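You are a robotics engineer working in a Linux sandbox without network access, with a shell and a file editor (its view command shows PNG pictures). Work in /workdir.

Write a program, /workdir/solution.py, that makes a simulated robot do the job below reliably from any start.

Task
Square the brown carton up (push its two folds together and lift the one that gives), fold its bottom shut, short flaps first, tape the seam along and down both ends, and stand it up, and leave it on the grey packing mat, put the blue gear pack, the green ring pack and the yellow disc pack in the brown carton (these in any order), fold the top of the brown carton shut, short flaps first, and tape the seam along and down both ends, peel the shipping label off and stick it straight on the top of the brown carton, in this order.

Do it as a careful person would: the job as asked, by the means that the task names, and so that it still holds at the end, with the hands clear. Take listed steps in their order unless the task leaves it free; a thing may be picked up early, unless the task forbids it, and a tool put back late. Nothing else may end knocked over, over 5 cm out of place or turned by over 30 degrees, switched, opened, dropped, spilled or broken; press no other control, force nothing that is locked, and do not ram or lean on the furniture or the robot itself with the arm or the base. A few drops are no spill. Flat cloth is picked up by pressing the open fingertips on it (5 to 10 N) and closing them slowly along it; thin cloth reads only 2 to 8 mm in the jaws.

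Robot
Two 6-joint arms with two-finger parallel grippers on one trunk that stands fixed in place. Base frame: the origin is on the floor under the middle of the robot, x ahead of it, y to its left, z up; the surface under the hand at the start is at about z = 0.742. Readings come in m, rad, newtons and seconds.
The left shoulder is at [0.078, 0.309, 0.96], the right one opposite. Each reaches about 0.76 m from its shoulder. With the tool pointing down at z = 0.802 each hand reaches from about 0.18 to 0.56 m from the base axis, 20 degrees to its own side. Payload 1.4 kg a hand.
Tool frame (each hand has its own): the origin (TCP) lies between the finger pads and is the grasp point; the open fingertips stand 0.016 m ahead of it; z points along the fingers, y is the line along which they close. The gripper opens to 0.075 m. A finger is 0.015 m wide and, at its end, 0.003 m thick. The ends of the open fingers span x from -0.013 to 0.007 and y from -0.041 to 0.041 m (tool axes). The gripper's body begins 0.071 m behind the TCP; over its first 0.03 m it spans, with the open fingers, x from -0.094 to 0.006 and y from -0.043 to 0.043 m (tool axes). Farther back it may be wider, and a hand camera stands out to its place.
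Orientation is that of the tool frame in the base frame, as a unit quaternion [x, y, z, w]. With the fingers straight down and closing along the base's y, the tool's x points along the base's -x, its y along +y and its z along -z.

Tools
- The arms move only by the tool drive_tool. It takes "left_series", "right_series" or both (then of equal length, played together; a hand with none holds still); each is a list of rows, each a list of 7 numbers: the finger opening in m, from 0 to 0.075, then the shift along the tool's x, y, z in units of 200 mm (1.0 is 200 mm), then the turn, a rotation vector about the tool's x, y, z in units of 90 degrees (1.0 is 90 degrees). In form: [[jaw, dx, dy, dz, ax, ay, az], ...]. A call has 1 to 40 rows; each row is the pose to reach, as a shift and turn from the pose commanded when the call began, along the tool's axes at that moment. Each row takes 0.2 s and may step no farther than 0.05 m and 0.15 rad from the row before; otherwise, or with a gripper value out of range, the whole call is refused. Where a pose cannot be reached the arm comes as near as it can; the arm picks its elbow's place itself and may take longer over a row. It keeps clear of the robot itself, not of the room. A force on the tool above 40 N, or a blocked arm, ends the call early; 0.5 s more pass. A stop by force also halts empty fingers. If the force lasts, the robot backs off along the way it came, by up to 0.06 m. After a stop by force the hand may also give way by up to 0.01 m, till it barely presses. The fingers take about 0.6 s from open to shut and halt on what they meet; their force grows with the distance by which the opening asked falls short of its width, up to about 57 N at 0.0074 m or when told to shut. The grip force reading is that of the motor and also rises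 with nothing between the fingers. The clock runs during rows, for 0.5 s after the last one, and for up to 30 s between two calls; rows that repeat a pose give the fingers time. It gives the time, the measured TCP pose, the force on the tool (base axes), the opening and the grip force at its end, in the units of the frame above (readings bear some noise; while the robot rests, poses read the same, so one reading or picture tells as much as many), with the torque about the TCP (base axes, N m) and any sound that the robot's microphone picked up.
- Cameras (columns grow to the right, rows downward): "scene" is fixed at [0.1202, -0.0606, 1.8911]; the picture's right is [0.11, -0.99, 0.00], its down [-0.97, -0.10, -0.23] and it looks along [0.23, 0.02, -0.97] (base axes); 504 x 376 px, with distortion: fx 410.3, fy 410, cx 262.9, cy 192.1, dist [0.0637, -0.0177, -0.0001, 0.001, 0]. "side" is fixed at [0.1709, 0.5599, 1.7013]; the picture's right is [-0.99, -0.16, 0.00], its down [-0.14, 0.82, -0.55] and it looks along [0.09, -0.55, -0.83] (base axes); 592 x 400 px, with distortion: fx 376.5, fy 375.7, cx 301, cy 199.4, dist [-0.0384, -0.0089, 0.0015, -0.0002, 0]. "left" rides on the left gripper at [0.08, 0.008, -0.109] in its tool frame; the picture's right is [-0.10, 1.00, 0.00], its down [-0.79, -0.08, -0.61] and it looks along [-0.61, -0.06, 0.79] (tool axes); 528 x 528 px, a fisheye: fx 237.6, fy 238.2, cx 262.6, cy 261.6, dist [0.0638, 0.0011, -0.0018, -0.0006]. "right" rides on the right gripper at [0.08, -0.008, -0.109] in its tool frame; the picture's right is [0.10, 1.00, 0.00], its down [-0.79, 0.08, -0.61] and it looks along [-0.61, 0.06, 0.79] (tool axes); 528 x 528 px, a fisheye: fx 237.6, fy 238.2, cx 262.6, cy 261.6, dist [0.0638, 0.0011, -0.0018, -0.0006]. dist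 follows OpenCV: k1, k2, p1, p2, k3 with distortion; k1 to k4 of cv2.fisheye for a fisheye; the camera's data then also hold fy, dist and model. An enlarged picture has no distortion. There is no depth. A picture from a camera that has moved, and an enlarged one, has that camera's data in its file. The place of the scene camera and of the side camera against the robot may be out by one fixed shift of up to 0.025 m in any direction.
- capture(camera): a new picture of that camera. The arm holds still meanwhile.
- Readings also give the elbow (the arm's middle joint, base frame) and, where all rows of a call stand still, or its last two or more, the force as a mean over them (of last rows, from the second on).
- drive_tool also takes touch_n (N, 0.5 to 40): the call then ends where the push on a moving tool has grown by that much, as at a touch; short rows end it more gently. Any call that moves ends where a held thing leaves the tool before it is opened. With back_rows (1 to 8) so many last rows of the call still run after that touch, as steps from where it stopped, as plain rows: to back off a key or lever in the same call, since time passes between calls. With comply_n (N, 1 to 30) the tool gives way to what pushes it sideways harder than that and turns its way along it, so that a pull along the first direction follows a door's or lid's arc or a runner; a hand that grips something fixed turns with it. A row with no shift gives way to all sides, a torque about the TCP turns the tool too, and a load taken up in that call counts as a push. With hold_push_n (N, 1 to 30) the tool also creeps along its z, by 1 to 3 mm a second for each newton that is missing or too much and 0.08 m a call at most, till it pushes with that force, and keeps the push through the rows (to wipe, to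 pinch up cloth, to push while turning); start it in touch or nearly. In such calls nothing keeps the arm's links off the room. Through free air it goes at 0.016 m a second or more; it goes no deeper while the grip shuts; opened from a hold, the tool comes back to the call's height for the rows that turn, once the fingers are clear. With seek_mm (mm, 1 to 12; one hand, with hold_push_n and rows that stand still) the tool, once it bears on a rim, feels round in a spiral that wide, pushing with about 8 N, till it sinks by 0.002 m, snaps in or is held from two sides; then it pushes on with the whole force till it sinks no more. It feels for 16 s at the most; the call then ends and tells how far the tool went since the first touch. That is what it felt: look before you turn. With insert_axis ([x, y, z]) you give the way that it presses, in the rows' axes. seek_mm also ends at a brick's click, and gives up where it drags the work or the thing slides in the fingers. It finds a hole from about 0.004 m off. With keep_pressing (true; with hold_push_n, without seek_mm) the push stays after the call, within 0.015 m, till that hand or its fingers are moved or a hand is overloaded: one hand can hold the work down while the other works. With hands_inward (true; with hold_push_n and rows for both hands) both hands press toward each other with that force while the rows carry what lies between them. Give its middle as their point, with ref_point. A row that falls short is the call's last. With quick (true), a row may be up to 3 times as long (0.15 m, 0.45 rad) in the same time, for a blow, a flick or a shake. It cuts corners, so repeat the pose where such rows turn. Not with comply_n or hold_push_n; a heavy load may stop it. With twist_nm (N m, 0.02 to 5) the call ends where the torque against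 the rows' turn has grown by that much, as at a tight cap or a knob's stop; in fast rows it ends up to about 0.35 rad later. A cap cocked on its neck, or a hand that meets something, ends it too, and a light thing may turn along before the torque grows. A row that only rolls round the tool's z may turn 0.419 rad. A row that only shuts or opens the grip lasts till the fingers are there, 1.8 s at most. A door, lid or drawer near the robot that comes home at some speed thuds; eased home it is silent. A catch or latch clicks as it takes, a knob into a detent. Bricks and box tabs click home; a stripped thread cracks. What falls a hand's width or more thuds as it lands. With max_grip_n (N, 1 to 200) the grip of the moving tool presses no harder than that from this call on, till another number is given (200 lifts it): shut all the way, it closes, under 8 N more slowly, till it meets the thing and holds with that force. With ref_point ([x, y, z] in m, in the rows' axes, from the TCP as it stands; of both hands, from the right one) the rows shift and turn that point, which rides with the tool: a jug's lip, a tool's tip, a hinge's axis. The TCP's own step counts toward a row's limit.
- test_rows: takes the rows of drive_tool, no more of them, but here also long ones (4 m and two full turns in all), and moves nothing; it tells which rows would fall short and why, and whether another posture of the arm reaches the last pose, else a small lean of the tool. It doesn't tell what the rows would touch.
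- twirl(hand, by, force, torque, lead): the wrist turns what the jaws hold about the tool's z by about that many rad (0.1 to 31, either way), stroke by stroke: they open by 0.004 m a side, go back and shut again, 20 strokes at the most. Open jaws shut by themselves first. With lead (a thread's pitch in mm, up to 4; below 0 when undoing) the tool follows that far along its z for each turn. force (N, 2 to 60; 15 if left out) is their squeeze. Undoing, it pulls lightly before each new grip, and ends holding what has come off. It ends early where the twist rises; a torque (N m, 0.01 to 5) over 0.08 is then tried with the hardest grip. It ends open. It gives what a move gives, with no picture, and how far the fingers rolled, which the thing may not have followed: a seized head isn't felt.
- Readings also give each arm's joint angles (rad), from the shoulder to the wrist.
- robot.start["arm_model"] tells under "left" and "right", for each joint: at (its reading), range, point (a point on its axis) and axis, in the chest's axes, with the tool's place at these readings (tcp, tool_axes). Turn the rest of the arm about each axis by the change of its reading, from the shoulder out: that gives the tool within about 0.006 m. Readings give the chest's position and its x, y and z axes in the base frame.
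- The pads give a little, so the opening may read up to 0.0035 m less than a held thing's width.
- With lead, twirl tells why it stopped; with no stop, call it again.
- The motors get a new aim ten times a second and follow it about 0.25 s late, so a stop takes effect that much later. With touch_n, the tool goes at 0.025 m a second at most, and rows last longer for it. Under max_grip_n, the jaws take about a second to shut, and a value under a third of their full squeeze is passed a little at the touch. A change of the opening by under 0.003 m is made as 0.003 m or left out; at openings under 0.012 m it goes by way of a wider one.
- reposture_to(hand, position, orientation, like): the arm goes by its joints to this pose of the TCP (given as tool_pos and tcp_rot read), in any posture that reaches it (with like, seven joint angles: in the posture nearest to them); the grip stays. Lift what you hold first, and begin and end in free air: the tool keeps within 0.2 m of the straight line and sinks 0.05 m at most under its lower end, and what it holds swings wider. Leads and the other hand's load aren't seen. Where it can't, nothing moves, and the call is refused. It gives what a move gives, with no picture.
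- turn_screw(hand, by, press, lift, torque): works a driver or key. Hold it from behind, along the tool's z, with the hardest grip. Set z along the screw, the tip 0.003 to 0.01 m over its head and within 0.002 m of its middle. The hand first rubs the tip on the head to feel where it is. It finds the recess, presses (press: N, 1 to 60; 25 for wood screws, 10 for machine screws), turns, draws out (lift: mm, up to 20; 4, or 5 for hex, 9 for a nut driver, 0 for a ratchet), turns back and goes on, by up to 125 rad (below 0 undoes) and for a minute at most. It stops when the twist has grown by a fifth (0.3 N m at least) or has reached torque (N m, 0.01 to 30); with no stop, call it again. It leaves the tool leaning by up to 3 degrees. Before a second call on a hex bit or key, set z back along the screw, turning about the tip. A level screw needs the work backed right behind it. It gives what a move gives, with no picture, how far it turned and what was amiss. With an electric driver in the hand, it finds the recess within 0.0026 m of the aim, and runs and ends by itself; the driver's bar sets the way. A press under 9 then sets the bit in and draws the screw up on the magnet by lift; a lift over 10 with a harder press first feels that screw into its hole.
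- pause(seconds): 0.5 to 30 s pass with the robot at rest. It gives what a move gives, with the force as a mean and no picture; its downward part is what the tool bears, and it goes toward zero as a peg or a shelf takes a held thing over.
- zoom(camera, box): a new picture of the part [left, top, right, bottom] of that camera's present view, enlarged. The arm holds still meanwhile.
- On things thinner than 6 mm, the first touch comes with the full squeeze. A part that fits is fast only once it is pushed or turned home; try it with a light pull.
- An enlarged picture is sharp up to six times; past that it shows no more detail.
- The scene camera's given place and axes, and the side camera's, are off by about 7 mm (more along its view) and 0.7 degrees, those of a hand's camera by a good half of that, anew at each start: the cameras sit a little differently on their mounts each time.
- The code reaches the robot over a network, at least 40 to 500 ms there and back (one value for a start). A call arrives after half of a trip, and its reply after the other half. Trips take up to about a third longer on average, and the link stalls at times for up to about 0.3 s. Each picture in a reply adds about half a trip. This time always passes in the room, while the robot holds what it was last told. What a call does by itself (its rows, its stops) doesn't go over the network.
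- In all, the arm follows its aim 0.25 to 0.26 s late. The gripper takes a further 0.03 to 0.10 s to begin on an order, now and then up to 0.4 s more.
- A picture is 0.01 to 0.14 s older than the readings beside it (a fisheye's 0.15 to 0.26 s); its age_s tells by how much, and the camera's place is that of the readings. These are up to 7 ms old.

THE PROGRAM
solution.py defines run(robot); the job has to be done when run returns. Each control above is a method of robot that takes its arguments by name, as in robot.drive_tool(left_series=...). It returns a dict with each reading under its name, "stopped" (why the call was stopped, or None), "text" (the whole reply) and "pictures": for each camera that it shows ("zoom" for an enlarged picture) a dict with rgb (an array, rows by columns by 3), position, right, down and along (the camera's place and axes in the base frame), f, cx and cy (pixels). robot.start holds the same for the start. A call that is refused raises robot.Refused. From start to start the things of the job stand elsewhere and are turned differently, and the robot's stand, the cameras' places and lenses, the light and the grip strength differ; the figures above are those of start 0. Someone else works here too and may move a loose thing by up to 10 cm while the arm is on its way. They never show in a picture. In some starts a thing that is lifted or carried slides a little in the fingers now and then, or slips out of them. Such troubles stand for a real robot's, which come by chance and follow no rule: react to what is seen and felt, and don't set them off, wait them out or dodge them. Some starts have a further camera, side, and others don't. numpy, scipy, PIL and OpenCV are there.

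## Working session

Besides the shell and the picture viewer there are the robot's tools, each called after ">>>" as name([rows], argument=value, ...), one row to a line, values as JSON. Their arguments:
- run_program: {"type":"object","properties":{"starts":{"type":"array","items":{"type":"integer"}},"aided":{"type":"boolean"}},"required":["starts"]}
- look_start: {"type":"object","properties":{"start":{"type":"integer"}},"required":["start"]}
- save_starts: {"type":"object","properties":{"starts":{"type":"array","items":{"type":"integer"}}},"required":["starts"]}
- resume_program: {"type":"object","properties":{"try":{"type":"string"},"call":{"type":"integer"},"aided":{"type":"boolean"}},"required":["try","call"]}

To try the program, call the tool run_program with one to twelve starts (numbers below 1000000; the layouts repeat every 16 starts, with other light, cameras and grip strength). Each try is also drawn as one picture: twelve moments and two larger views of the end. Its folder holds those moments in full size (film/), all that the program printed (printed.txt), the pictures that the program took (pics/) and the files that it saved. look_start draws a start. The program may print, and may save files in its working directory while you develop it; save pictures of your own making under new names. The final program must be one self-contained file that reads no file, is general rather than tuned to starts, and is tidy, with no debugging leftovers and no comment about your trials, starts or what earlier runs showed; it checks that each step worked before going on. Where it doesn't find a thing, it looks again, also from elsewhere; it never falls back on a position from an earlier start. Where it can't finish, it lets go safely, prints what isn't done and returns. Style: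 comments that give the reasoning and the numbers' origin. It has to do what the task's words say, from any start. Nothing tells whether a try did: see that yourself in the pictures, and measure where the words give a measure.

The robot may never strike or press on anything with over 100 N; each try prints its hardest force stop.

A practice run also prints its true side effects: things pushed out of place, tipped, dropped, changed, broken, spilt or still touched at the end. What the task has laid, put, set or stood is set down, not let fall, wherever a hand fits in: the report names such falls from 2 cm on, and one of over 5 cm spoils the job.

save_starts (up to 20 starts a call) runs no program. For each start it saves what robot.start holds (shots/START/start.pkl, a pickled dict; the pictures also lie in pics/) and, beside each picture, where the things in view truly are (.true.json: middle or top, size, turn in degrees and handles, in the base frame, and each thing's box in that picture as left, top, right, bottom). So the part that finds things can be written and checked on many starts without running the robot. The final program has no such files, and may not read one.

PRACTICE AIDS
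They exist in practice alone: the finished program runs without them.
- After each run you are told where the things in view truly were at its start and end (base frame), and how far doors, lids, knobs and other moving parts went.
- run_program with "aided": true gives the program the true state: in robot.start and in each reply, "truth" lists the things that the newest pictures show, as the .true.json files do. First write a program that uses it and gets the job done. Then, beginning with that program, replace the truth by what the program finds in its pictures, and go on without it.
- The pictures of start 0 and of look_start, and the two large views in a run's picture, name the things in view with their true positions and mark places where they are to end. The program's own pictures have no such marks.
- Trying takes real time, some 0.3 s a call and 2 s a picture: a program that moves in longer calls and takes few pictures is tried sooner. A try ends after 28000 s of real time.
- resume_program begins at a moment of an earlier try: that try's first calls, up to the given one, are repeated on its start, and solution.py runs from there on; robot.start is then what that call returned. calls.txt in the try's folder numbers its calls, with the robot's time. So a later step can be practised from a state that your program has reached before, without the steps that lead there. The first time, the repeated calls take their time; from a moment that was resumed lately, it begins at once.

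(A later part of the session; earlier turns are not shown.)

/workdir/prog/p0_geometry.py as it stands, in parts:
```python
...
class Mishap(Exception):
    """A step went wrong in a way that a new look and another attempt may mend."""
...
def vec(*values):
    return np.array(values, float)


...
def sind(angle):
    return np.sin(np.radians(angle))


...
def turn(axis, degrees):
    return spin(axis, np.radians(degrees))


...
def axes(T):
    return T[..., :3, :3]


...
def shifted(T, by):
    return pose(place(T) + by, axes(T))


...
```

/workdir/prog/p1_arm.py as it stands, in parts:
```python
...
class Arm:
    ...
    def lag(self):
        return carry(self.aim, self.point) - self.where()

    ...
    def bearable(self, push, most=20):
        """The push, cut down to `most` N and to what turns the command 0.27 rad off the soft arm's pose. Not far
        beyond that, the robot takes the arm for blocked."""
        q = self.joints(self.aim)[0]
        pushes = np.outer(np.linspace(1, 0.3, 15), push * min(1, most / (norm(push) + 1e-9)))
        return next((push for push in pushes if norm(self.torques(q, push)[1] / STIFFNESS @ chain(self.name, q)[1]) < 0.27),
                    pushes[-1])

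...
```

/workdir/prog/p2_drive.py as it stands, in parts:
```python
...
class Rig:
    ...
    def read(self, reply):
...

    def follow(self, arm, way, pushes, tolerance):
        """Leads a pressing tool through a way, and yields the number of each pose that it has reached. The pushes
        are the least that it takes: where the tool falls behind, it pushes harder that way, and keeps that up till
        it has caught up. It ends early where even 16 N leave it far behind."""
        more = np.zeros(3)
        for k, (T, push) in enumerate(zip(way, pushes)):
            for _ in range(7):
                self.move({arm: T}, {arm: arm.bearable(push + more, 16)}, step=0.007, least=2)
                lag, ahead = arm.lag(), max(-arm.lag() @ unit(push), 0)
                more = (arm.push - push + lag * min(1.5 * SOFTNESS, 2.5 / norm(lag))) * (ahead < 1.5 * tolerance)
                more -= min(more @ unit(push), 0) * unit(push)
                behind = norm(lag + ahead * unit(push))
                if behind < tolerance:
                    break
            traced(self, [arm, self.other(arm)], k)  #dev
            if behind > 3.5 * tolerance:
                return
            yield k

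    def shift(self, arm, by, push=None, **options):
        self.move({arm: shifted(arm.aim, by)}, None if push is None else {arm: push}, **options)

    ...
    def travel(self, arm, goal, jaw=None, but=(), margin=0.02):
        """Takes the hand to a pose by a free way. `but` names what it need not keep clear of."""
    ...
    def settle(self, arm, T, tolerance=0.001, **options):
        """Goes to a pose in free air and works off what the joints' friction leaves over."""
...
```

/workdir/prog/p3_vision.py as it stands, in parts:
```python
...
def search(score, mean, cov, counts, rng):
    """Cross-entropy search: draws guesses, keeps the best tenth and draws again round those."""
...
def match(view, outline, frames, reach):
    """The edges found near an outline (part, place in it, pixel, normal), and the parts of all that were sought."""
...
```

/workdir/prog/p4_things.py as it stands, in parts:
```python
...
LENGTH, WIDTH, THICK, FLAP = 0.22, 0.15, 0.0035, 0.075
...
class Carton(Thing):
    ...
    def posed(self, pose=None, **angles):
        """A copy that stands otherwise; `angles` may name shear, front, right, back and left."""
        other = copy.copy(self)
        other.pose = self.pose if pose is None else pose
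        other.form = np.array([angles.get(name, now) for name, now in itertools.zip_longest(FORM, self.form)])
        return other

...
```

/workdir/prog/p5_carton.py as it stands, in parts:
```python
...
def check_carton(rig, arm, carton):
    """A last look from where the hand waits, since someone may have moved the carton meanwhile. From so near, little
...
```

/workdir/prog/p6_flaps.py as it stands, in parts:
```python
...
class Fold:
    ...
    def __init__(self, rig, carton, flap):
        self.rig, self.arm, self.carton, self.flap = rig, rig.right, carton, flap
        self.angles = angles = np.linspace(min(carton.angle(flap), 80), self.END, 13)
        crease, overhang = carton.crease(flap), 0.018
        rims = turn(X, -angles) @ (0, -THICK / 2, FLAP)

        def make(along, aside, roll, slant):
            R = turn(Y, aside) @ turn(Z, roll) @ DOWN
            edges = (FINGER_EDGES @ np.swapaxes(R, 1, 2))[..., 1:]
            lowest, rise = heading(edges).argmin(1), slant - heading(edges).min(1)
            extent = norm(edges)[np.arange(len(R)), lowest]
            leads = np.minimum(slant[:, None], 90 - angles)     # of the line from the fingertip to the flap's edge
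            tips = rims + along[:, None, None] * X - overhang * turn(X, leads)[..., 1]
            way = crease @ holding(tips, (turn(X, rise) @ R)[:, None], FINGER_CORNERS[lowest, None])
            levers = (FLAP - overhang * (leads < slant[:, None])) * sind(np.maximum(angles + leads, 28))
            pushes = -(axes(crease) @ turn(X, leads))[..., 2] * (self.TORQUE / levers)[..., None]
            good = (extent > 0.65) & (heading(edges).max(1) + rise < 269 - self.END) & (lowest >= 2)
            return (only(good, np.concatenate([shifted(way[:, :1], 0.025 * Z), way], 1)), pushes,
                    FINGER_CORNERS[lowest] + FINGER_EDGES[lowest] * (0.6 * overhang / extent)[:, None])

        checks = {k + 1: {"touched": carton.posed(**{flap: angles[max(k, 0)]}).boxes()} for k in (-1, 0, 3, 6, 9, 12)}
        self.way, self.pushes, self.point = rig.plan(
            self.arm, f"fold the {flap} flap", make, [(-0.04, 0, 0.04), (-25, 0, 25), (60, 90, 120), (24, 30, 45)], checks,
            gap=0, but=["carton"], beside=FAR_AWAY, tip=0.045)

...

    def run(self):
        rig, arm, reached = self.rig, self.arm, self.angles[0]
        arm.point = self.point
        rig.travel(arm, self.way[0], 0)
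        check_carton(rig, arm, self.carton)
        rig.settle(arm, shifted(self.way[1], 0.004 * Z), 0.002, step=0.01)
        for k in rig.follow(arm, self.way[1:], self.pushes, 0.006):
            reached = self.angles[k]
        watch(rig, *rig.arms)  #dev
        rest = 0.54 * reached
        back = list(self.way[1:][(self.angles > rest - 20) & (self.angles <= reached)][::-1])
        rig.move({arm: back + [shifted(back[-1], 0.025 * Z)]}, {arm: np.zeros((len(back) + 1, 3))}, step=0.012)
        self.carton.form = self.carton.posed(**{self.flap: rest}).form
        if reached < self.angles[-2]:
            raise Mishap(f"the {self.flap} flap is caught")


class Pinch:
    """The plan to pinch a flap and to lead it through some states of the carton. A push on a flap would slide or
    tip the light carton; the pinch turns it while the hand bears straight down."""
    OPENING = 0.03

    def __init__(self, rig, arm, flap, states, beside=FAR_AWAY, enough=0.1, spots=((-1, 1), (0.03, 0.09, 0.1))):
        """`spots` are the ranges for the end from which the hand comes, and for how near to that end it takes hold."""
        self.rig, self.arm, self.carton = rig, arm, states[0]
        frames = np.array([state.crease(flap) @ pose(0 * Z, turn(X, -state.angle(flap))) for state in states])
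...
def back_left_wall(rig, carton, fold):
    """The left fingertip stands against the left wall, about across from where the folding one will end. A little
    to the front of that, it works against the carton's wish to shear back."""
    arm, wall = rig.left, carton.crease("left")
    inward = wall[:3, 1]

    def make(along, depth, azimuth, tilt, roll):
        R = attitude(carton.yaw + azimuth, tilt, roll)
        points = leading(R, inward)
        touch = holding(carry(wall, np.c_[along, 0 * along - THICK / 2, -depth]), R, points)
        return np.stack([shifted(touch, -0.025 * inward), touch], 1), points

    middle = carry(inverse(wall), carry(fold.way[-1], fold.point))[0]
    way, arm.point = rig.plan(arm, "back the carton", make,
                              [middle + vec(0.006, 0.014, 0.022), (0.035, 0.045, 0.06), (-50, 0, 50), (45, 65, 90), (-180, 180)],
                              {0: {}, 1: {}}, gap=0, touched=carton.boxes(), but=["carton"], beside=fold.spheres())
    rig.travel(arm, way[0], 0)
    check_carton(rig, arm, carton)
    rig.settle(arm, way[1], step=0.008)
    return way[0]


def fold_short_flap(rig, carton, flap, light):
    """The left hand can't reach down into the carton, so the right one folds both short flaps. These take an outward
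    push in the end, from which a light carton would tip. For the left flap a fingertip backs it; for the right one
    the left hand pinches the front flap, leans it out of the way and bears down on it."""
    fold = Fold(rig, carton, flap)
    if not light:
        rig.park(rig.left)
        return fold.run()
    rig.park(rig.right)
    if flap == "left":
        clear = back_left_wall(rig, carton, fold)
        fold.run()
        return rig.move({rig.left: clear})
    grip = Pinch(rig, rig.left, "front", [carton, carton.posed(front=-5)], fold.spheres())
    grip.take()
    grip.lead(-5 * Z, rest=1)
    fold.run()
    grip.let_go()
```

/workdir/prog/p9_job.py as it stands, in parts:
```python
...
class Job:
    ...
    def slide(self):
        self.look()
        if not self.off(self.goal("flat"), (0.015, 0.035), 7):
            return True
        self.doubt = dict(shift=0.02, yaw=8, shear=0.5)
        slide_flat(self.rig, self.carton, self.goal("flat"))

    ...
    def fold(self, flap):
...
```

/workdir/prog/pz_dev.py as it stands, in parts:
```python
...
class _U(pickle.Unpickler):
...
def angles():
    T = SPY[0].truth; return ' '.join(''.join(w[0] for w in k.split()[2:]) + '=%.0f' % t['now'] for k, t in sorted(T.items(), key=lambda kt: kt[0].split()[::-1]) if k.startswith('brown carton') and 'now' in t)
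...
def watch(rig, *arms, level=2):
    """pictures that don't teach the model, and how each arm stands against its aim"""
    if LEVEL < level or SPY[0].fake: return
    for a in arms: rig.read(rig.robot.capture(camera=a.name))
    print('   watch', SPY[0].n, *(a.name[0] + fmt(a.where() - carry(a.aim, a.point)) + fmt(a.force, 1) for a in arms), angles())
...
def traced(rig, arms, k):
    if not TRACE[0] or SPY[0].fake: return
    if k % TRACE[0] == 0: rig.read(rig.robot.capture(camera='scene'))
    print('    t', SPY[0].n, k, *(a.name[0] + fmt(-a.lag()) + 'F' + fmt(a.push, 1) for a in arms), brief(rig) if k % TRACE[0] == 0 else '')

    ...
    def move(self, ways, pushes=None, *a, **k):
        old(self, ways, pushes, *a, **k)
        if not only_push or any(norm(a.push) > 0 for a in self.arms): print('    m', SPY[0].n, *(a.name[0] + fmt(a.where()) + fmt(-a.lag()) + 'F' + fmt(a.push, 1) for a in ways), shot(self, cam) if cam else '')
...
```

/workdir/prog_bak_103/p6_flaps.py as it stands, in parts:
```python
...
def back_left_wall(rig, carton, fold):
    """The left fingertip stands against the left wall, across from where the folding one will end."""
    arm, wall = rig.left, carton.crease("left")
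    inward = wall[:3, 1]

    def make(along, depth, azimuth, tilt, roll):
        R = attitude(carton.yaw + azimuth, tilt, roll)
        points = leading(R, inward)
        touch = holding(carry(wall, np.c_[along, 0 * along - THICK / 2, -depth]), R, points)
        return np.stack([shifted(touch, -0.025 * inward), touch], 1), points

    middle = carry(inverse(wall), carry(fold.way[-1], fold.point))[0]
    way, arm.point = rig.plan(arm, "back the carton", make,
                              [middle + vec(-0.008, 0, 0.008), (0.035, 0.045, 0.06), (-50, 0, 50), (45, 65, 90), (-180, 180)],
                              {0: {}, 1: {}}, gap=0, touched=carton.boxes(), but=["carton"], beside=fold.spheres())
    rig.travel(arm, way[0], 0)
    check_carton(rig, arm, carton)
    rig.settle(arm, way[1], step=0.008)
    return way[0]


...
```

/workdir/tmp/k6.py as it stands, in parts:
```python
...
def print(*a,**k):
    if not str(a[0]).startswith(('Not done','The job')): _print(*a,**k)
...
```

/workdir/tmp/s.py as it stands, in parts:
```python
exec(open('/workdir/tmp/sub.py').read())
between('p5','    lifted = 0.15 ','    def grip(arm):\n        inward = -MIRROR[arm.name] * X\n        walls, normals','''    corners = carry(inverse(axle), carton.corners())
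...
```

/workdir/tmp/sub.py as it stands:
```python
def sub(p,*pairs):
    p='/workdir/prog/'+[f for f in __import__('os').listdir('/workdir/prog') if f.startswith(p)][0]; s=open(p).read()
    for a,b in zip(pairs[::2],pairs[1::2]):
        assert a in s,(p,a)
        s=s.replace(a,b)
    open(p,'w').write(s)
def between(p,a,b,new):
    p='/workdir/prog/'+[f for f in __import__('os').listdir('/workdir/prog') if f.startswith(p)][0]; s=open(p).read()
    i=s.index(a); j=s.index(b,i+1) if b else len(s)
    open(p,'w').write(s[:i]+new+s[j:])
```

```bash
cd /workdir && python3 - <<'E'
exec(open('/workdir/tmp/sub.py').read())
between('p2','    def follow(self, arm','    def shift(self','')
sub('p6','''            levers = (FLAP - overhang * (leads < slant[:, None])) * sind(np.maximum(angles + leads, 28))
            pushes = -(axes(crease) @ turn(X, leads))[..., 2] * (self.TORQUE / levers)[..., None]
''','''            # The finger's friction lets the push be 13 degrees steeper than the contact, so the carton doesn't slide.
            leans = leads - np.clip(leads, -13, 13)
            levers = (FLAP - overhang * (leads < slant[:, None])) * sind(np.maximum(angles + leans, 22))
            pushes = -(axes(crease) @ turn(X, leans))[..., 2] * (self.TORQUE / levers)[..., None]
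''')
sub('p6','(60, 90, 120), (24, 30, 45)]','(60, 90, 120), (24, 28, 42)]')
between('p6','    def run(self):\n        rig, arm, reached','class Pinch','''    def press(self, backed):
        """Leads the finger down, harder where it falls behind, and gives the angle that it has reached. If the left
        hand backs the carton, that takes up the outward part of the push."""
        rig, arm, crease = self.rig, self.arm, self.carton.crease(self.flap)
        inward, share, reached = crease[:3, 1], 1, self.angles[0]
        for angle, T, push in zip(self.angles, self.way[1:], self.pushes):
            for _ in range(6):
                ways, pushes = {arm: T}, {arm: arm.bearable(share * push, 16)}
                if backed:
                    ways[rig.left], pushes[rig.left] = rig.left.aim, inward * max(pushes[arm] @ (0.2 * Z - inward), 0)
                rig.move(ways, pushes, step=0.007, least=2)
                behind = arm.lag() @ axes(crease) @ turn(X, -angle) @ Y
                # At the arm's stiffness, 0.001 m of lag stands for about 4 % of the crease's force.
                share = np.clip(share + np.clip(30 * behind, -0.2, 0.4), 0.6, 3.5)
                if behind < 0.006:
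                    break
            traced(rig, rig.arms[::-1], list(self.angles).index(angle))  #dev
            if behind > 0.02:
                break
            reached = angle
        return reached

    def run(self, backed=False):
        rig, arm = self.rig, self.arm
        arm.point = self.point
        rig.travel(arm, self.way[0], 0)
        check_carton(rig, arm, self.carton)
        rig.settle(arm, shifted(self.way[1], 0.004 * Z), 0.002, step=0.01)
        reached = self.press(backed)
        watch(rig, *rig.arms)  #dev
        rest = 0.54 * reached
        back = list(self.way[1:][(self.angles > rest - 20) & (self.angles <= reached)][::-1])
        back.append(shifted(back[-1], 0.025 * Z))
        ways = {arm: back, rig.left: [rig.left.aim] * len(back)} if backed else {arm: back}
        rig.move(ways, dict.fromkeys(ways, np.zeros((len(back), 3))), step=0.012)
        self.carton.form = self.carton.posed(**{self.flap: rest}).form
        if reached < self.angles[-2]:
            raise Mishap(f"the {self.flap} flap is caught")


''')
sub('p6','''        fold.run()
        return rig.move({rig.left: clear})''','''        fold.run(backed=True)
        return rig.move({rig.left: clear})''')
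sub('p6','''    """The left fingertip stands against the left wall, about across from where the folding one will end. A little
    to the front of that, it works against the carton's wish to shear back."""''','''    """The left fingertip stands against the left wall, across from where the folding one will end."""''')
sub('p6','middle + vec(0.006, 0.014, 0.022)','middle + vec(-0.008, 0, 0.008)')
E
grep -n SOFTNESS prog/*.py | cut -c1-120; sed -n '/== fold the front/,/== tape/p' runs/104_start40/log.txt | grep -vE "err|check|plan|saw.*gun" | sed -E 's/ bbf=/ b/; s/ fbf=/ f/; s/ lbf=[-0-9]+//; s/ rbf=[-0-9]+//; s/ (btf|ftf|ltf|rtf|bw|lw)=[-0-9]+//g; s/^ +//' | cut -c1-130 | head -120
```

```text
prog/p2_drive.py:5:SOFTNESS = 110                              # N/m; a little less than the least stiffness measured at
== fold the front bottom flap at call 233, t 410, real 658
watch 253 l[-33 2 -4][-2 4 18] b45 f24 rw=88
255 0.0 [145 -56] [1 -3 -5] [-0 2 3]  
256 0.0 [145 -56] [2 -1 -2] [-2 3 4]  
257 6.5 [126 -56] [-7 -7 -2] [-0 7 6]  
259 6.5 [126 -40] [-6 -3 -4] [-0 9 8]  [402 -177 868] -88 t90 b45 f24 rw=88
260 6.5 [126 -22] [-11 -0 0] [-0 9 8]  
261 6.5 [126 -9] [-11 0 0] [-0 9 8]  
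no rip wall
262 8.5 [126 -56] [-11 2 4] [-0 8 5]  
264 8.5 [126 -40] [-12 0 1] [-0 7 4]  [403 -177 868] -88 t90 b45 f23 rw=88
265 8.5 [126 -22] [-12 -1 -3] [-0 8 6]  
266 8.5 [126 -9] [-11 0 -1] [-0 8 6]  
no rip wall
Trouble with the step 'tape the bottom': the tape doesn't take.
>> 267 ['stopped in row 7 (left hand): the held thing left the tool; the commanded pose is now the measured one']
fits [-0.06 0.83]
saw 286 carton 0.83 [472 -151 870] yaw -81.7 [87 30 167 92 75 -0 5 2 -0] moved [21 18 -0] [0.1 0.0 2.6]
fits [0.48 0.39]
fits [0.48 0.39 0.42]
saw 307 carton 0.69 [459 -155 869] yaw -77.3 [87 35 167 91 75 1 5 2 -0] moved [19 10 -1] [0.2 0.3 8.2]
fits [0.57 0.57]
fits [0.57 0.57 0.56]
fits [0.54 0.54]
fits [0.54 0.54 0.54]
saw 328 carton 0.54 [450 -162 868] yaw -83.9 [87 34 168 91 73 1 1 2 -0] moved [10 3 -0] [-0.0 -0.4 1.6]
elsewhere 0.40 [-1 1 1]
watch 347 l[-40 9 -4][-1 4 20] b45 f25 rw=87
349 0.0 [145 -56] [-3 -3 -5] [2 2 3]  
351 0.0 [145 -56] [-0 0 1] [2 2 2]  [396 -171 867] -88 t90 b45 f25 rw=87
352 6.5 [126 -56] [-3 -5 -5] [0 5 5]  
353 6.5 [126 -40] [-3 -2 -3] [0 6 7]  
354 6.5 [126 -22] [-3 -1 -2] [-0 7 9]  
356 6.5 [126 -9] [-3 -0 -0] [0 7 9]  [397 -171 867] -88 t90 b44 f25 rw=87
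no rip wall
357 8.5 [126 -56] [-2 1 3] [-0 6 7]  
358 8.5 [126 -40] [-3 -0 -3] [0 7 9]  
359 8.5 [126 -22] [-3 -1 -2] [-0 8 10]  
361 8.5 [126 -9] [-4 -2 -1] [0 9 11]  [397 -171 867] -88 t90 b44 f25 rw=87
no rip wall
Trouble with the step 'tape the bottom': the tape doesn't take.
fits [0.45 0.72]
saw 379 carton 0.75 [465 -153 872] yaw -84.1 [87 32 95 52 99 1 1 4 -1] moved [15 9 3] [0.0 -0.3 -0.2]
elsewhere 0.35 [-1 0 -2]
saw 392 carton 0.70 [457 -158 871] yaw -82.9 [87 32 94 57 98 0 0 4 -1] moved [17 7 -1] [-0.3 0.6 2.6]
saw 406 carton 0.74 [453 -157 870] yaw -81.9 [88 40 94 56 97 2 0 4 -1] moved [-3 1 -1] [-0.3 -0.2 1.0]
elsewhere 0.35 [0 1 -1]
>> 423 ['stopped in row 2 (left hand): the held thing left the tool; the commanded pose is now the measured one']
Trouble with the step 'tape the bottom': a move was cut short (stopped in row 2 (left hand): the held thing left the tool; the com
fits [-0.01 0.81]
saw 444 carton 0.81 [472 -147 869] yaw -87.4 [86 30 100 49 97 -1 0 3 -1] moved [18 9 -1] [-0.1 0.2 -5.4]
saw 457 carton 0.87 [452 -159 870] yaw -85.3 [88 33 99 49 97 1 -1 3 -1] moved [12 6 1] [0.3 -0.2 0.2]
elsewhere 0.44 [-0 -0 -1]
watch 475 l[-27 3 1][-1 4 20] b49 f20 rw=87
477 0.0 [146 -56] [-3 -2 -3] [2 1 2]  
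478 0.0 [146 -56] [-1 -2 0] [3 3 2]  
479 6.5 [126 -56] [-2 -5 -5] [-0 6 5]  
481 6.5 [126 -40] [-3 -4 -7] [-0 8 9]  [407 -166 867] -92 t90 b49 f20 rw=87
482 6.5 [126 -22] [-2 -2 -2] [-0 9 10]  
483 6.5 [126 -9] [-2 1 -1] [-0 9 10]  
no rip wall
484 8.5 [126 -56] [-4 -1 3] [-0 9 9]  
486 8.5 [126 -40] [-5 -1 -1] [-0 10 9]  [407 -166 867] -92 t90 b49 f20 rw=87
487 8.5 [126 -22] [-7 1 0] [-0 10 9]  
488 8.5 [126 -9] [-7 0 0] [-0 9 9]  
no rip wall
Trouble with the step 'tape the bottom': the tape doesn't take.
>> 489 ['stopped in row 7 (left hand): the held thing left the tool; the commanded pose is now the measured one']
saw 508 carton 0.86 [468 -147 870] yaw -85.8 [88 32 100 48 97 -1 -1 4 -1] moved [16 13 1] [-0.0 -0.2 -0.5]
saw 521 carton 0.83 [447 -160 870] yaw -85.0 [87 34 100 48 96 0 -0 4 -0] moved [7 5 -1] [0.3 0.2 0.5]
watch 539 l[-6 2 1][-1 3 17] b91 f90 rw=87
541 0.0 [146 -56] [-5 -4 -6] [3 2 4]  
543 0.0 [146 -56] [-0 -0 3] [3 3 2]  [377 -176 868] -86 t91 b91 f90 rw=87
544 6.5 [126 -56] [1 -3 -6] [-0 5 5]  
545 6.5 [126 -40] [1 -1 -3] [0 5 7] rip 
546 6.5 [126 -22] [1 -0 -1] [0 5 8] rip 
548 6.5 [126 -9] [1 -1 0] [0 6 8] rip [378 -176 868] -86 t91 b91 f90 rw=87
549 0.5 [126 -7] [-2 1 2] [-0 5 6]  
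550 0.0 [122 12] [-0 2 2] [0 4 5]  
551 0.0 [102 14] [0 -1 -4] [-0 5 8]  
553 7.5 [100 12] [4 2 -2] [-2 4 -0] rip [379 -176 868] -86 t91 b91 f90 rw=87
554 7.5 [85 12] [4 3 -1] [-5 2 0] rip 
555 7.5 [65 12] [3 -1 -1] [-7 2 0] rip 
556 7.5 [45 12] [4 -0 -1] [-9 3 0] rip 
560 7.0 [20 12] [-3 0 -1] [-7 3 0] rip [374 -177 868] -86 t90 b91 f90 rw=87
561 7.0 [-5 12] [0 0 -1] [-7 2 0] rip 
562 7.0 [-30 12] [1 0 -1] [-8 2 0] rip 
563 7.0 [-55 12] [2 -0 -1] [-9 3 0] rip 
565 7.0 [-80 12] [-1 0 -1] [-8 2 0] rip [373 -177 868] -86 t90 b90 f90 rw=87
566 5.5 [-100 12] [-2 -0 -1] [-7 2 0] rip 
567 0.5 [-106 12] [-8 -0 -2] [-2 3 -0]  
568 0.0 [-142 12] [-1 2 -1] [-1 2 1]  
570 0.0 [-142 -0] [-1 1 -4] [-1 1 3]  [372 -177 868] -86 t90 b90 f90 rw=87
571 0.0 [-138 -11] [0 -1 -4] [-1 2 5]  
576 5.0 [-126 -11] [3 -1 -5] [0 2 8] rip 
577 5.0 [-126 -26] [4 0 3] [0 2 6] rip 
579 5.0 [-126 -41] [4 2 6] [0 1 3] rip [372 -178 868] -86 t90 b90 f90 rw=87
580 5.0 [-126 -56] [4 1 0] [0 1 3] rip 
581 0.0 [-126 -56] [2 -3 -1] [-1 2 4]  
582 0.0 [-132 -62] [3 -1 3] [-3 3 2]  
586 0.0 [-166 -56] [-3 2 -4] [-1 1 4]  [373 -178 868] -86 t90 b90 f90 rw=87
587 0.0 [-196 -41] [-4 3 0] [1 -0 4]  
>> 588 ['heard: snap']
588 0.0 [-216 -21] [-0 -1 0] [2 1 4]  
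fits [0.66 0.64]
saw 602 carton 0.69 [451 -161 870] yaw -85.5 [88 2 100 92 96 1 -0 4 -0] moved [4 -1 0] [-0.3 -0.0 -0.6]
strip 604 [86 86 86 85 22 22 24] [-0.81 -0.11 0.58]
strip 606 [85 86 88 87 27 27 27] [0.66 -0.24 0.71]
== tape the bottom at call 606, t 1216, real 1910
```

```bash
cd /workdir && python3 - <<'E'
import glob,re
for f in sorted(glob.glob('runs/104_start*/log.txt')):
    L=open(f).read().split('\n'); saw=err=''
    for l in L:
        if 'saw' in l and 'carton' in l: saw=re.search(r'yaw \S+ \[(.*?)\]',l).group(1).split()
        if l.strip().startswith('err'): err=l
        m=re.match(r'\s+watch (\d+) l(\[.*?\])(\[.*?\]) (bbf.*)',l)
        if m:
            g=lambda s:' '.join(re.findall(r'[bf]bf=(\S+)',s))
            print(f[14:16],m.group(1),'bel b,f',saw[3],saw[1],'true',g(err),'err',re.search(r'\[.*?\]',err).group(0),'| lag',m.group(2),'->',g(l))
E
for s in 39 43 34; do echo "-- $s"; sed -n '/== fold the front/,/== tape/p' runs/104_start$s/log.txt | grep -vE "err|check|plan|saw.*gun|fits|watch" | sed -E 's/ bbf=/ b/; s/ fbf=/ f/; s/ lbf=[-0-9]+//; s/ rbf=[-0-9]+//; s/ (btf|ftf|ltf|rtf|bw|lw|rw)=[-0-9]+//g; s/^ +//' | cut -c1-150 | awk '/Trouble|strip/{n++} {print} n>=1{exit}'; done
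```

```text
16 112 bel b,f 0 -0 true 1 0 err [-0.7 1.4 0.5] | lag [1 -3 2] -> 1 -0
16 281 bel b,f 42 40 true 40 40 err [0.4 0.2 2.2] | lag [-5 -9 1] -> 91 90
20 126 bel b,f 2 -1 true 0 -0 err [-0.0 -0.2 3.4] | lag [3 -1 -1] -> 0 1
20 214 bel b,f -1 -3 true -1 -2 err [0.2 -1.0 2.0] | lag [-0 -1 -2] -> -1 -2
20 304 bel b,f 1 -3 true -1 -2 err [0.8 -0.5 2.5] | lag [2 -3 3] -> -1 -1
20 495 bel b,f 41 37 true 40 40 err [0.2 -1.2 3.1] | lag [-8 -3 0] -> 91 90
21 116 bel b,f -0 -1 true 1 -0 err [1.3 -1.0 1.3] | lag [-1 -3 2] -> 1 -1
21 369 bel b,f 39 39 true 39 42 err [0.3 -0.4 1.2] | lag [-4 -8 2] -> 91 91
21 454 bel b,f 54 52 true 53 53 err [1.1 0.8 1.2] | lag [-4 -8 2] -> 91 91
21 560 bel b,f 91 49 true 54 50 err [0.5 0.3 3.9] | lag [2 -5 -1] -> 91 91
21 633 bel b,f 54 52 true 54 53 err [0.4 -0.6 2.1] | lag [-7 -9 1] -> 91 91
22 109 bel b,f 0 1 true 1 0 err [-0.1 0.5 0.5] | lag [2 -2 2] -> 1 1
22 268 bel b,f 41 38 true 40 40 err [0.4 0.7 2.1] | lag [-1 -8 1] -> 91 91
25 121 bel b,f -0 -0 true 0 0 err [0.0 0.2 0.9] | lag [1 -2 0] -> 0 -0
31 102 bel b,f -1 5 true -0 0 err [0.4 -1.5 0.1] | lag [1 -4 4] -> -0 3
31 248 bel b,f 41 39 true 40 40 err [0.0 -1.6 2.2] | lag [-1 -8 1] -> 91 91
31 303 bel b,f 88 88 true 91 91 err [0.1 -0.1 1.4] | lag [-14 13 0] -> 92 91
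31 361 bel b,f 87 88 true 91 91 err [-0.1 0.1 1.0] | lag [-11 14 0] -> 92 91
31 416 bel b,f 90 88 true 91 91 err [-1.5 -1.1 2.1] | lag [-15 11 -1] -> 92 91
33 143 bel b,f 0 -2 true 0 0 err [0.2 -0.4 1.6] | lag [1 -2 -1] -> 0 -1
33 298 bel b,f 41 37 true 40 40 err [-0.2 -0.7 2.3] | lag [-8 -7 8] -> 70 83
33 359 bel b,f 48 48 true 46 49 err [0.2 0.4 2.8] | lag [1 -5 1] -> 91 91
34 141 bel b,f -1 2 true 1 1 err [-1.0 -1.9 -1.1] | lag [2 -4 4] -> 1 1
34 308 bel b,f 41 40 true 40 40 err [-0.4 0.6 1.8] | lag [-9 -5 8] -> 82 83
34 411 bel b,f 89 78 true 86 87 err [-0.5 0.2 2.5] | lag [1 13 6] -> 86 87
39 116 bel b,f 0 -1 true 1 -0 err [0.9 -0.3 1.2] | lag [2 -3 2] -> 1 0
39 318 bel b,f 41 40 true 40 40 err [-1.0 -1.2 3.6] | lag [-21 -18 27] -> 42 52
39 389 bel b,f 39 38 true 37 39 err [0.2 0.3 2.6] | lag [-30 5 -5] -> 37 23
39 470 bel b,f 39 46 true 37 42 err [1.0 0.3 2.9] | lag [-2 -6 3] -> 91 90
40 94 bel b,f -0 -1 true 1 0 err [1.2 -0.4 0.6] | lag [0 -3 0] -> 1 -0
40 253 bel b,f 42 38 true 40 40 err [0.5 -0.3 3.0] | lag [-33 2 -4] -> 45 24
40 347 bel b,f 91 34 true 44 34 err [1.7 -0.9 0.9] | lag [-40 9 -4] -> 45 25
40 475 bel b,f 49 33 true 48 34 err [-0.3 0.3 2.4] | lag [-27 3 1] -> 49 20
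40 539 bel b,f 48 34 true 49 34 err [-0.2 0.3 2.3] | lag [-6 2 1] -> 91 90
43 349 bel b,f 41 37 true 40 39 err [0.6 0.1 2.3] | lag [-11 -6 2] -> 90 90
46 114 bel b,f 2 -1 true 1 -0 err [-1.1 -0.6 3.3] | lag [0 -2 -0] -> 1 -1
46 252 bel b,f 43 43 true 41 41 err [0.5 0.7 3.1] | lag [-10 -5 8] -> 83 82
46 333 bel b,f 84 52 true 54 53 err [-0.8 0.6 2.7] | lag [4 -5 2] -> 91 90
46 418 bel b,f 88 91 true 91 91 err [0.2 2.3 1.2] | lag [-0 11 1] -> 91 91
46 472 bel b,f 86 87 true 91 91 err [0.3 -1.7 1.9] | lag [-2 13 -0] -> 91 91
46 524 bel b,f 89 89 true 91 91 err [-1.1 -0.0 2.6] | lag [-1 11 -1] -> 91 91
46 581 bel b,f 87 90 true 91 91 err [-0.7 -0.8 2.1] | lag [-1 9 -1] -> 91 91
46 635 bel b,f 87 87 true 91 91 err [0.2 0.8 1.5] | lag [0 10 0] -> 91 91
46 689 bel b,f 88 86 true 91 91 err [-0.5 0.4 2.2] | lag [-1 12 -0] -> 91 91
-- 39
== fold the front bottom flap at call 274, t 450, real 726
320 0.0 [146 -56] [-1 1 -1] [0 -0 1]  
321 6.5 [126 -56] [2 -6 -7] [0 3 5]  
322 6.5 [126 -40] [1 4 4] [0 1 3]  
324 6.5 [126 -22] [-1 4 3] [-0 -1 1]  [376 -230 866] -82 t89 b42 f52
325 6.5 [126 -9] [-1 2 5] [-0 -2 -2]  
no rip wall
326 8.5 [126 -56] [-56 -0 34] [-0 -2 -22]  
327 8.5 [126 -56] [-55 10 29] [0 -8 -30]  
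329 8.5 [126 -56] [-54 11 29] [0 -15 -30]  [377 -230 866] -81 t89 b42 f60
330 8.5 [126 -56] [-54 7 28] [0 -19 -30]  
331 8.5 [126 -40] [-55 -7 13] [0 -15 -30]  
332 8.5 [126 -22] [-56 -14 -3] [-0 -6 -28]  
334 8.5 [126 -9] [-58 -16 -13] [-0 4 -20]  [371 -231 866] -81 t89 b42 f63
335 8.5 [126 -9] [-61 -13 -10] [-0 11 -15]  
336 8.5 [126 -9] [-63 -6 -6] [-0 15 -11]  
no rip wall
Trouble with the step 'tape the bottom': the tape doesn't take.
-- 43
== fold the front bottom flap at call 291, t 530, real 832
>> 310 ['stopped in row 1 (right hand): the force on the tool passed its limit at 40 N (the readings are from after the stop); the commanded pose is n
Trouble with the step 'tape the bottom': a move was cut short (stopped in row 1 (right hand): the force on the tool passed its limit at 40 N (the read
-- 34
== fold the front bottom flap at call 287, t 523, real 835
310 0.0 [145 -56] [-7 -8 -10] [4 5 6]  
311 0.0 [145 -56] [1 4 6] [3 2 3]  
312 0.0 [145 -56] [-2 -3 -4] [4 4 5]  
314 0.0 [145 -56] [3 3 5] [3 2 2]  [388 -216 868] -85 t90 b82 f83
315 6.5 [126 -56] [-1 -5 -4] [0 5 4]  
316 6.5 [125 -40] [-1 1 -2] [0 4 6] rip 
317 6.5 [126 -22] [-1 0 -0] [0 4 6] rip 
319 6.5 [126 -9] [-1 -0 -2] [0 4 7] rip [388 -216 868] -85 t90 b82 f83
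320 0.5 [126 -7] [-5 1 5] [0 4 4]  
321 0.0 [122 12] [1 1 1] [-1 3 3]  
322 0.0 [102 14] [13 -0 -4] [-8 3 5]  
324 0.0 [102 14] [12 -1 -3] [-16 4 7]  [388 -216 868] -85 t90 b82 f83
325 0.0 [102 14] [10 -0 3] [-22 4 5]  
326 0.0 [102 14] [-18 7 7] [-11 -0 1]  
327 7.5 [100 12] [-13 9 10] [-3 -5 -0]  
329 7.5 [85 12] [-1 6 10] [-2 -9 -0]  [388 -217 868] -85 t90 b83 f84
330 7.5 [65 12] [3 -3 9] [-4 -8 -0]  
331 7.5 [45 12] [3 -3 8] [-6 -6 -0]  
no rip first
332 9.5 [100 12] [-18 -1 9] [4 -5 -0]  
334 9.5 [100 12] [-11 -1 9] [11 -5 -0]  [388 -217 868] -85 t90 b83 f84
335 9.5 [85 12] [2 0 9] [9 -5 -0]  
336 9.5 [65 12] [17 1 9] [-1 -5 -0]  
337 9.5 [45 12] [8 0 8] [-6 -6 -0]  
no rip first
>> 338 ['heard: snap, rip']
341 7.0 [20 12] [-0 -3 4] [-6 -4 -0] rip [386 -217 868] -85 t90 b86 f87
342 7.0 [-5 12] [0 -1 4] [-6 -3 -0] rip 
343 7.0 [-30 12] [0 -2 5] [-6 -2 -0] rip 
344 7.0 [-55 12] [1 -2 4] [-7 -1 -0] rip 
346 7.0 [-80 12] [1 -1 4] [-7 -0 -0] rip [386 -217 868] -85 t90 b86 f87
347 5.5 [-100 12] [1 -1 4] [-8 1 -0] rip 
348 0.5 [-106 12] [-5 1 3] [-5 0 -0]  
349 0.0 [-141 12] [-7 1 -3] [-1 -0 2]  
351 0.0 [-142 0] [-2 -0 -2] [0 -0 3]  [386 -217 868] -85 t90 b86 f87
352 0.0 [-138 -11] [1 -2 -1] [-0 1 4]  
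357 5.0 [-126 -11] [-0 -2 -4] [0 2 6] rip 
358 5.0 [-126 -26] [0 1 0] [0 2 6] rip 
360 5.0 [-125 -41] [1 2 -3] [0 0 7] rip [386 -218 868] -85 t90 b86 f87
361 5.0 [-126 -56] [1 0 -1] [0 0 8] rip 
362 0.0 [-126 -56] [-1 -2 1] [0 1 7]  
363 0.0 [-132 -62] [3 -1 2] [-2 2 6]  
367 0.0 [-166 -56] [-2 0 3] [-1 2 4]  [386 -218 868] -85 t90 b86 f87
368 0.0 [-195 -41] [-6 2 3] [3 1 3]  
>> 369 ['heard: snap']
369 0.0 [-215 -21] [1 1 -3] [3 0 4]  
saw 383 carton 0.78 [460 -211 870] yaw -85.6 [87 78 98 89 99 1 -1 0 7] moved [1 -2 0] [-0.3 0.1 -0.4]
strip 385 [76 80 77 76 16 13 14] [-0.86 0.09 0.50]
```

```bash
cd /workdir && sed -n '/== fold the front/,/Trouble/p' runs/104_start43/log.txt | cut -c1-170; sed -n '300,312p' runs/104_start43/calls.txt | cut -c1-120; echo; sed -n '/== fold the right/,/== fold the back/p' runs/104_start33/log.txt | cut -c1-250; echo;  sed -n '/== fold the front/,$p' runs/104_start25/log.txt | cut -c1-200 | head -20; echo; sed -n '/== find/,/== make/p' runs/104_start43/log.txt | cut -c1-170
```

```text
== fold the front bottom flap at call 291, t 530, real 832
  saw 294 gun 0.93 [420 -588 770] yaw 10.8 [] moved [0 -0 1] [0.0 -0.2 0.4]
  saw 296 gun 0.66 [419 -588 772] yaw 10.8 [] moved [-1 0 1] [-0.1 0.0 -0.0]
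  saw 302 gun 0.23 [-62 19 22] yaw 179.7 [] moved [2 1 4] [0.0 2.9 -0.1]
   >> 310 ['stopped in row 1 (right hand): the force on the tool passed its limit at 40 N (the readings are from after the stop); the commanded pose is now the me']
Trouble with the step 'tape the bottom': a move was cut short (stopped in row 1 (right hand): the force on the tool passed its limit at 40 N (the readings are from after 
300 548.2 s drive_tool
301 550.0 s drive_tool
302 550.1 s capture
303 552.4 s drive_tool
304 553.6 s drive_tool
305 554.6 s drive_tool
306 555.7 s drive_tool
307 556.7 s drive_tool
308 558.1 s drive_tool
309 559.3 s drive_tool
310 560.3 s drive_tool
311 561.1 s reposture_to
312 561.9 s reposture_to

== fold the right bottom flap at call 234, t 430, real 659
    check 237 0.72 0.38 [-1 0 1]
      elsewhere 0.19 [-4 23 2]
   >> 240 ['stopped in row 17 (left hand): the arm was blocked; the commanded pose is now the measured one']
Trouble with the step 'fold the back bottom flap': a move was cut short (stopped in row 17 (left hand): the arm was blocked; the commanded pose is now the measured one).
   fits [-0.48 0.74]
  saw 252 carton 0.77 [447 -169 870] yaw -87.7 [87 -2 162 41 99 2 -0 -0 -1] moved [18 42 1] [-0.3 0.0 -8.8]
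      err [-0.5 0.1 2.7] 0.3 bbf=40 fbf=-1 lbf=99 rbf=102 btf=1 ftf=1 ltf=0 rtf=0 bw=93 lw=87 rw=87
== fold the back bottom flap at call 252, t 474, real 718

== fold the front bottom flap at call 259, t 487, real 754
  saw 262 gun 0.82 [412 -594 770] yaw 9.6 [] moved [-0 1 1] [0.3 0.1 -0.4]
  saw 264 gun 0.68 [412 -593 771] yaw 10.0 [] moved [-0 1 0] [-0.2 -0.0 0.4]
  saw 269 gun 0.57 [-63 19 20] yaw 179.9 [] moved [-0 -0 1] [0.1 1.0 0.1]
  saw 280 gun 0.78 [395 -595 770] yaw 49.4 [] moved [1 1 1] [0.2 0.0 -0.6]
  saw 282 gun 0.86 [394 -596 770] yaw 49.5 [] moved [-1 -1 0] [0.1 -0.1 0.1]
  saw 291 gun 0.58 [47 -19 6] yaw 0.4 [] moved [-1 -1 0] [-0.1 0.0 0.2]
   >> 292 ['stopped in row 21 (right hand): the held thing left the tool; the commanded pose is now the measured one']
Trouble with the step 'tape the bottom': a move was cut short (stopped in row 21 (right hand): the held thing left the tool; the commanded pose is now the measured one).
  saw 303 carton 0.83 [451 -169 869] yaw -85.9 [88 39 100 42 169 2 0 -0 1] moved [0 -0 -0] [0.0 0.4 0.0]
      err [-0.4 0.3 2.3] -0.7 bbf=41 fbf=41 lbf=100 rbf=102 btf=1 ftf=1 ltf=1 rtf=0 bw=92 lw=88 rw=88
    check 306 0.92 0.89 [1 1 -0]
  saw 316 carton 0.81 [449 -167 869] yaw -84.7 [87 38 99 42 169 2 0 -1 1] moved [9 -2 -0] [0.0 -0.1 0.8]
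      err [-0.1 -0.2 1.8] -0.5 bbf=41 fbf=40 lbf=100 rbf=101 btf=2 ftf=1 ltf=1 rtf=0 bw=93 lw=87 rw=87
   fits [0.07 0.28]
   fits [0.07 0.28 0.27]
  saw 325 gun 0.64 [576 -500 770] yaw 127.9 [] moved [85 -22 1] [-0.0 -0.2 32.2]
   plan r move the gun -2.58 [-22 -1 40 0] 0:j6- 3:j6-
Trouble with the step 'tape the bottom': the right hand has no room to move the gun.
  saw 334 gun 0.89 [574 -505 771] yaw 130.0 [] moved [-1 -5 1] [0.3 0.1 2.1]

== find the things at call 31, t 47, real 90
  saw 33 blue pack 1.00 [459 29 755] yaw 147.7 [] moved [1 -0 -0] [0.0 0.0 -0.3]
  saw 36 blue pack 1.00 [461 27 754] yaw -32.4 [] moved [1 -2 -1] [0.0 0.0 -0.1]
Trouble with the step 'make room': the blue pack wasn't caught.
   fits [0.00 1.00]
  saw 50 blue pack 1.00 [361 23 754] yaw -31.3 [] moved [-99 -4 -0] [-0.0 -0.0 1.1]
  saw 53 blue pack 1.00 [362 22 753] yaw -31.3 [] moved [0 -2 -1] [0.0 0.2 -0.1]
  saw 61 blue pack 0.87 [1 -0 15] yaw -179.9 [] moved [-1 -1 0] [0.0 -0.1 0.2]
== make room at call 67, t 121, real 190
```

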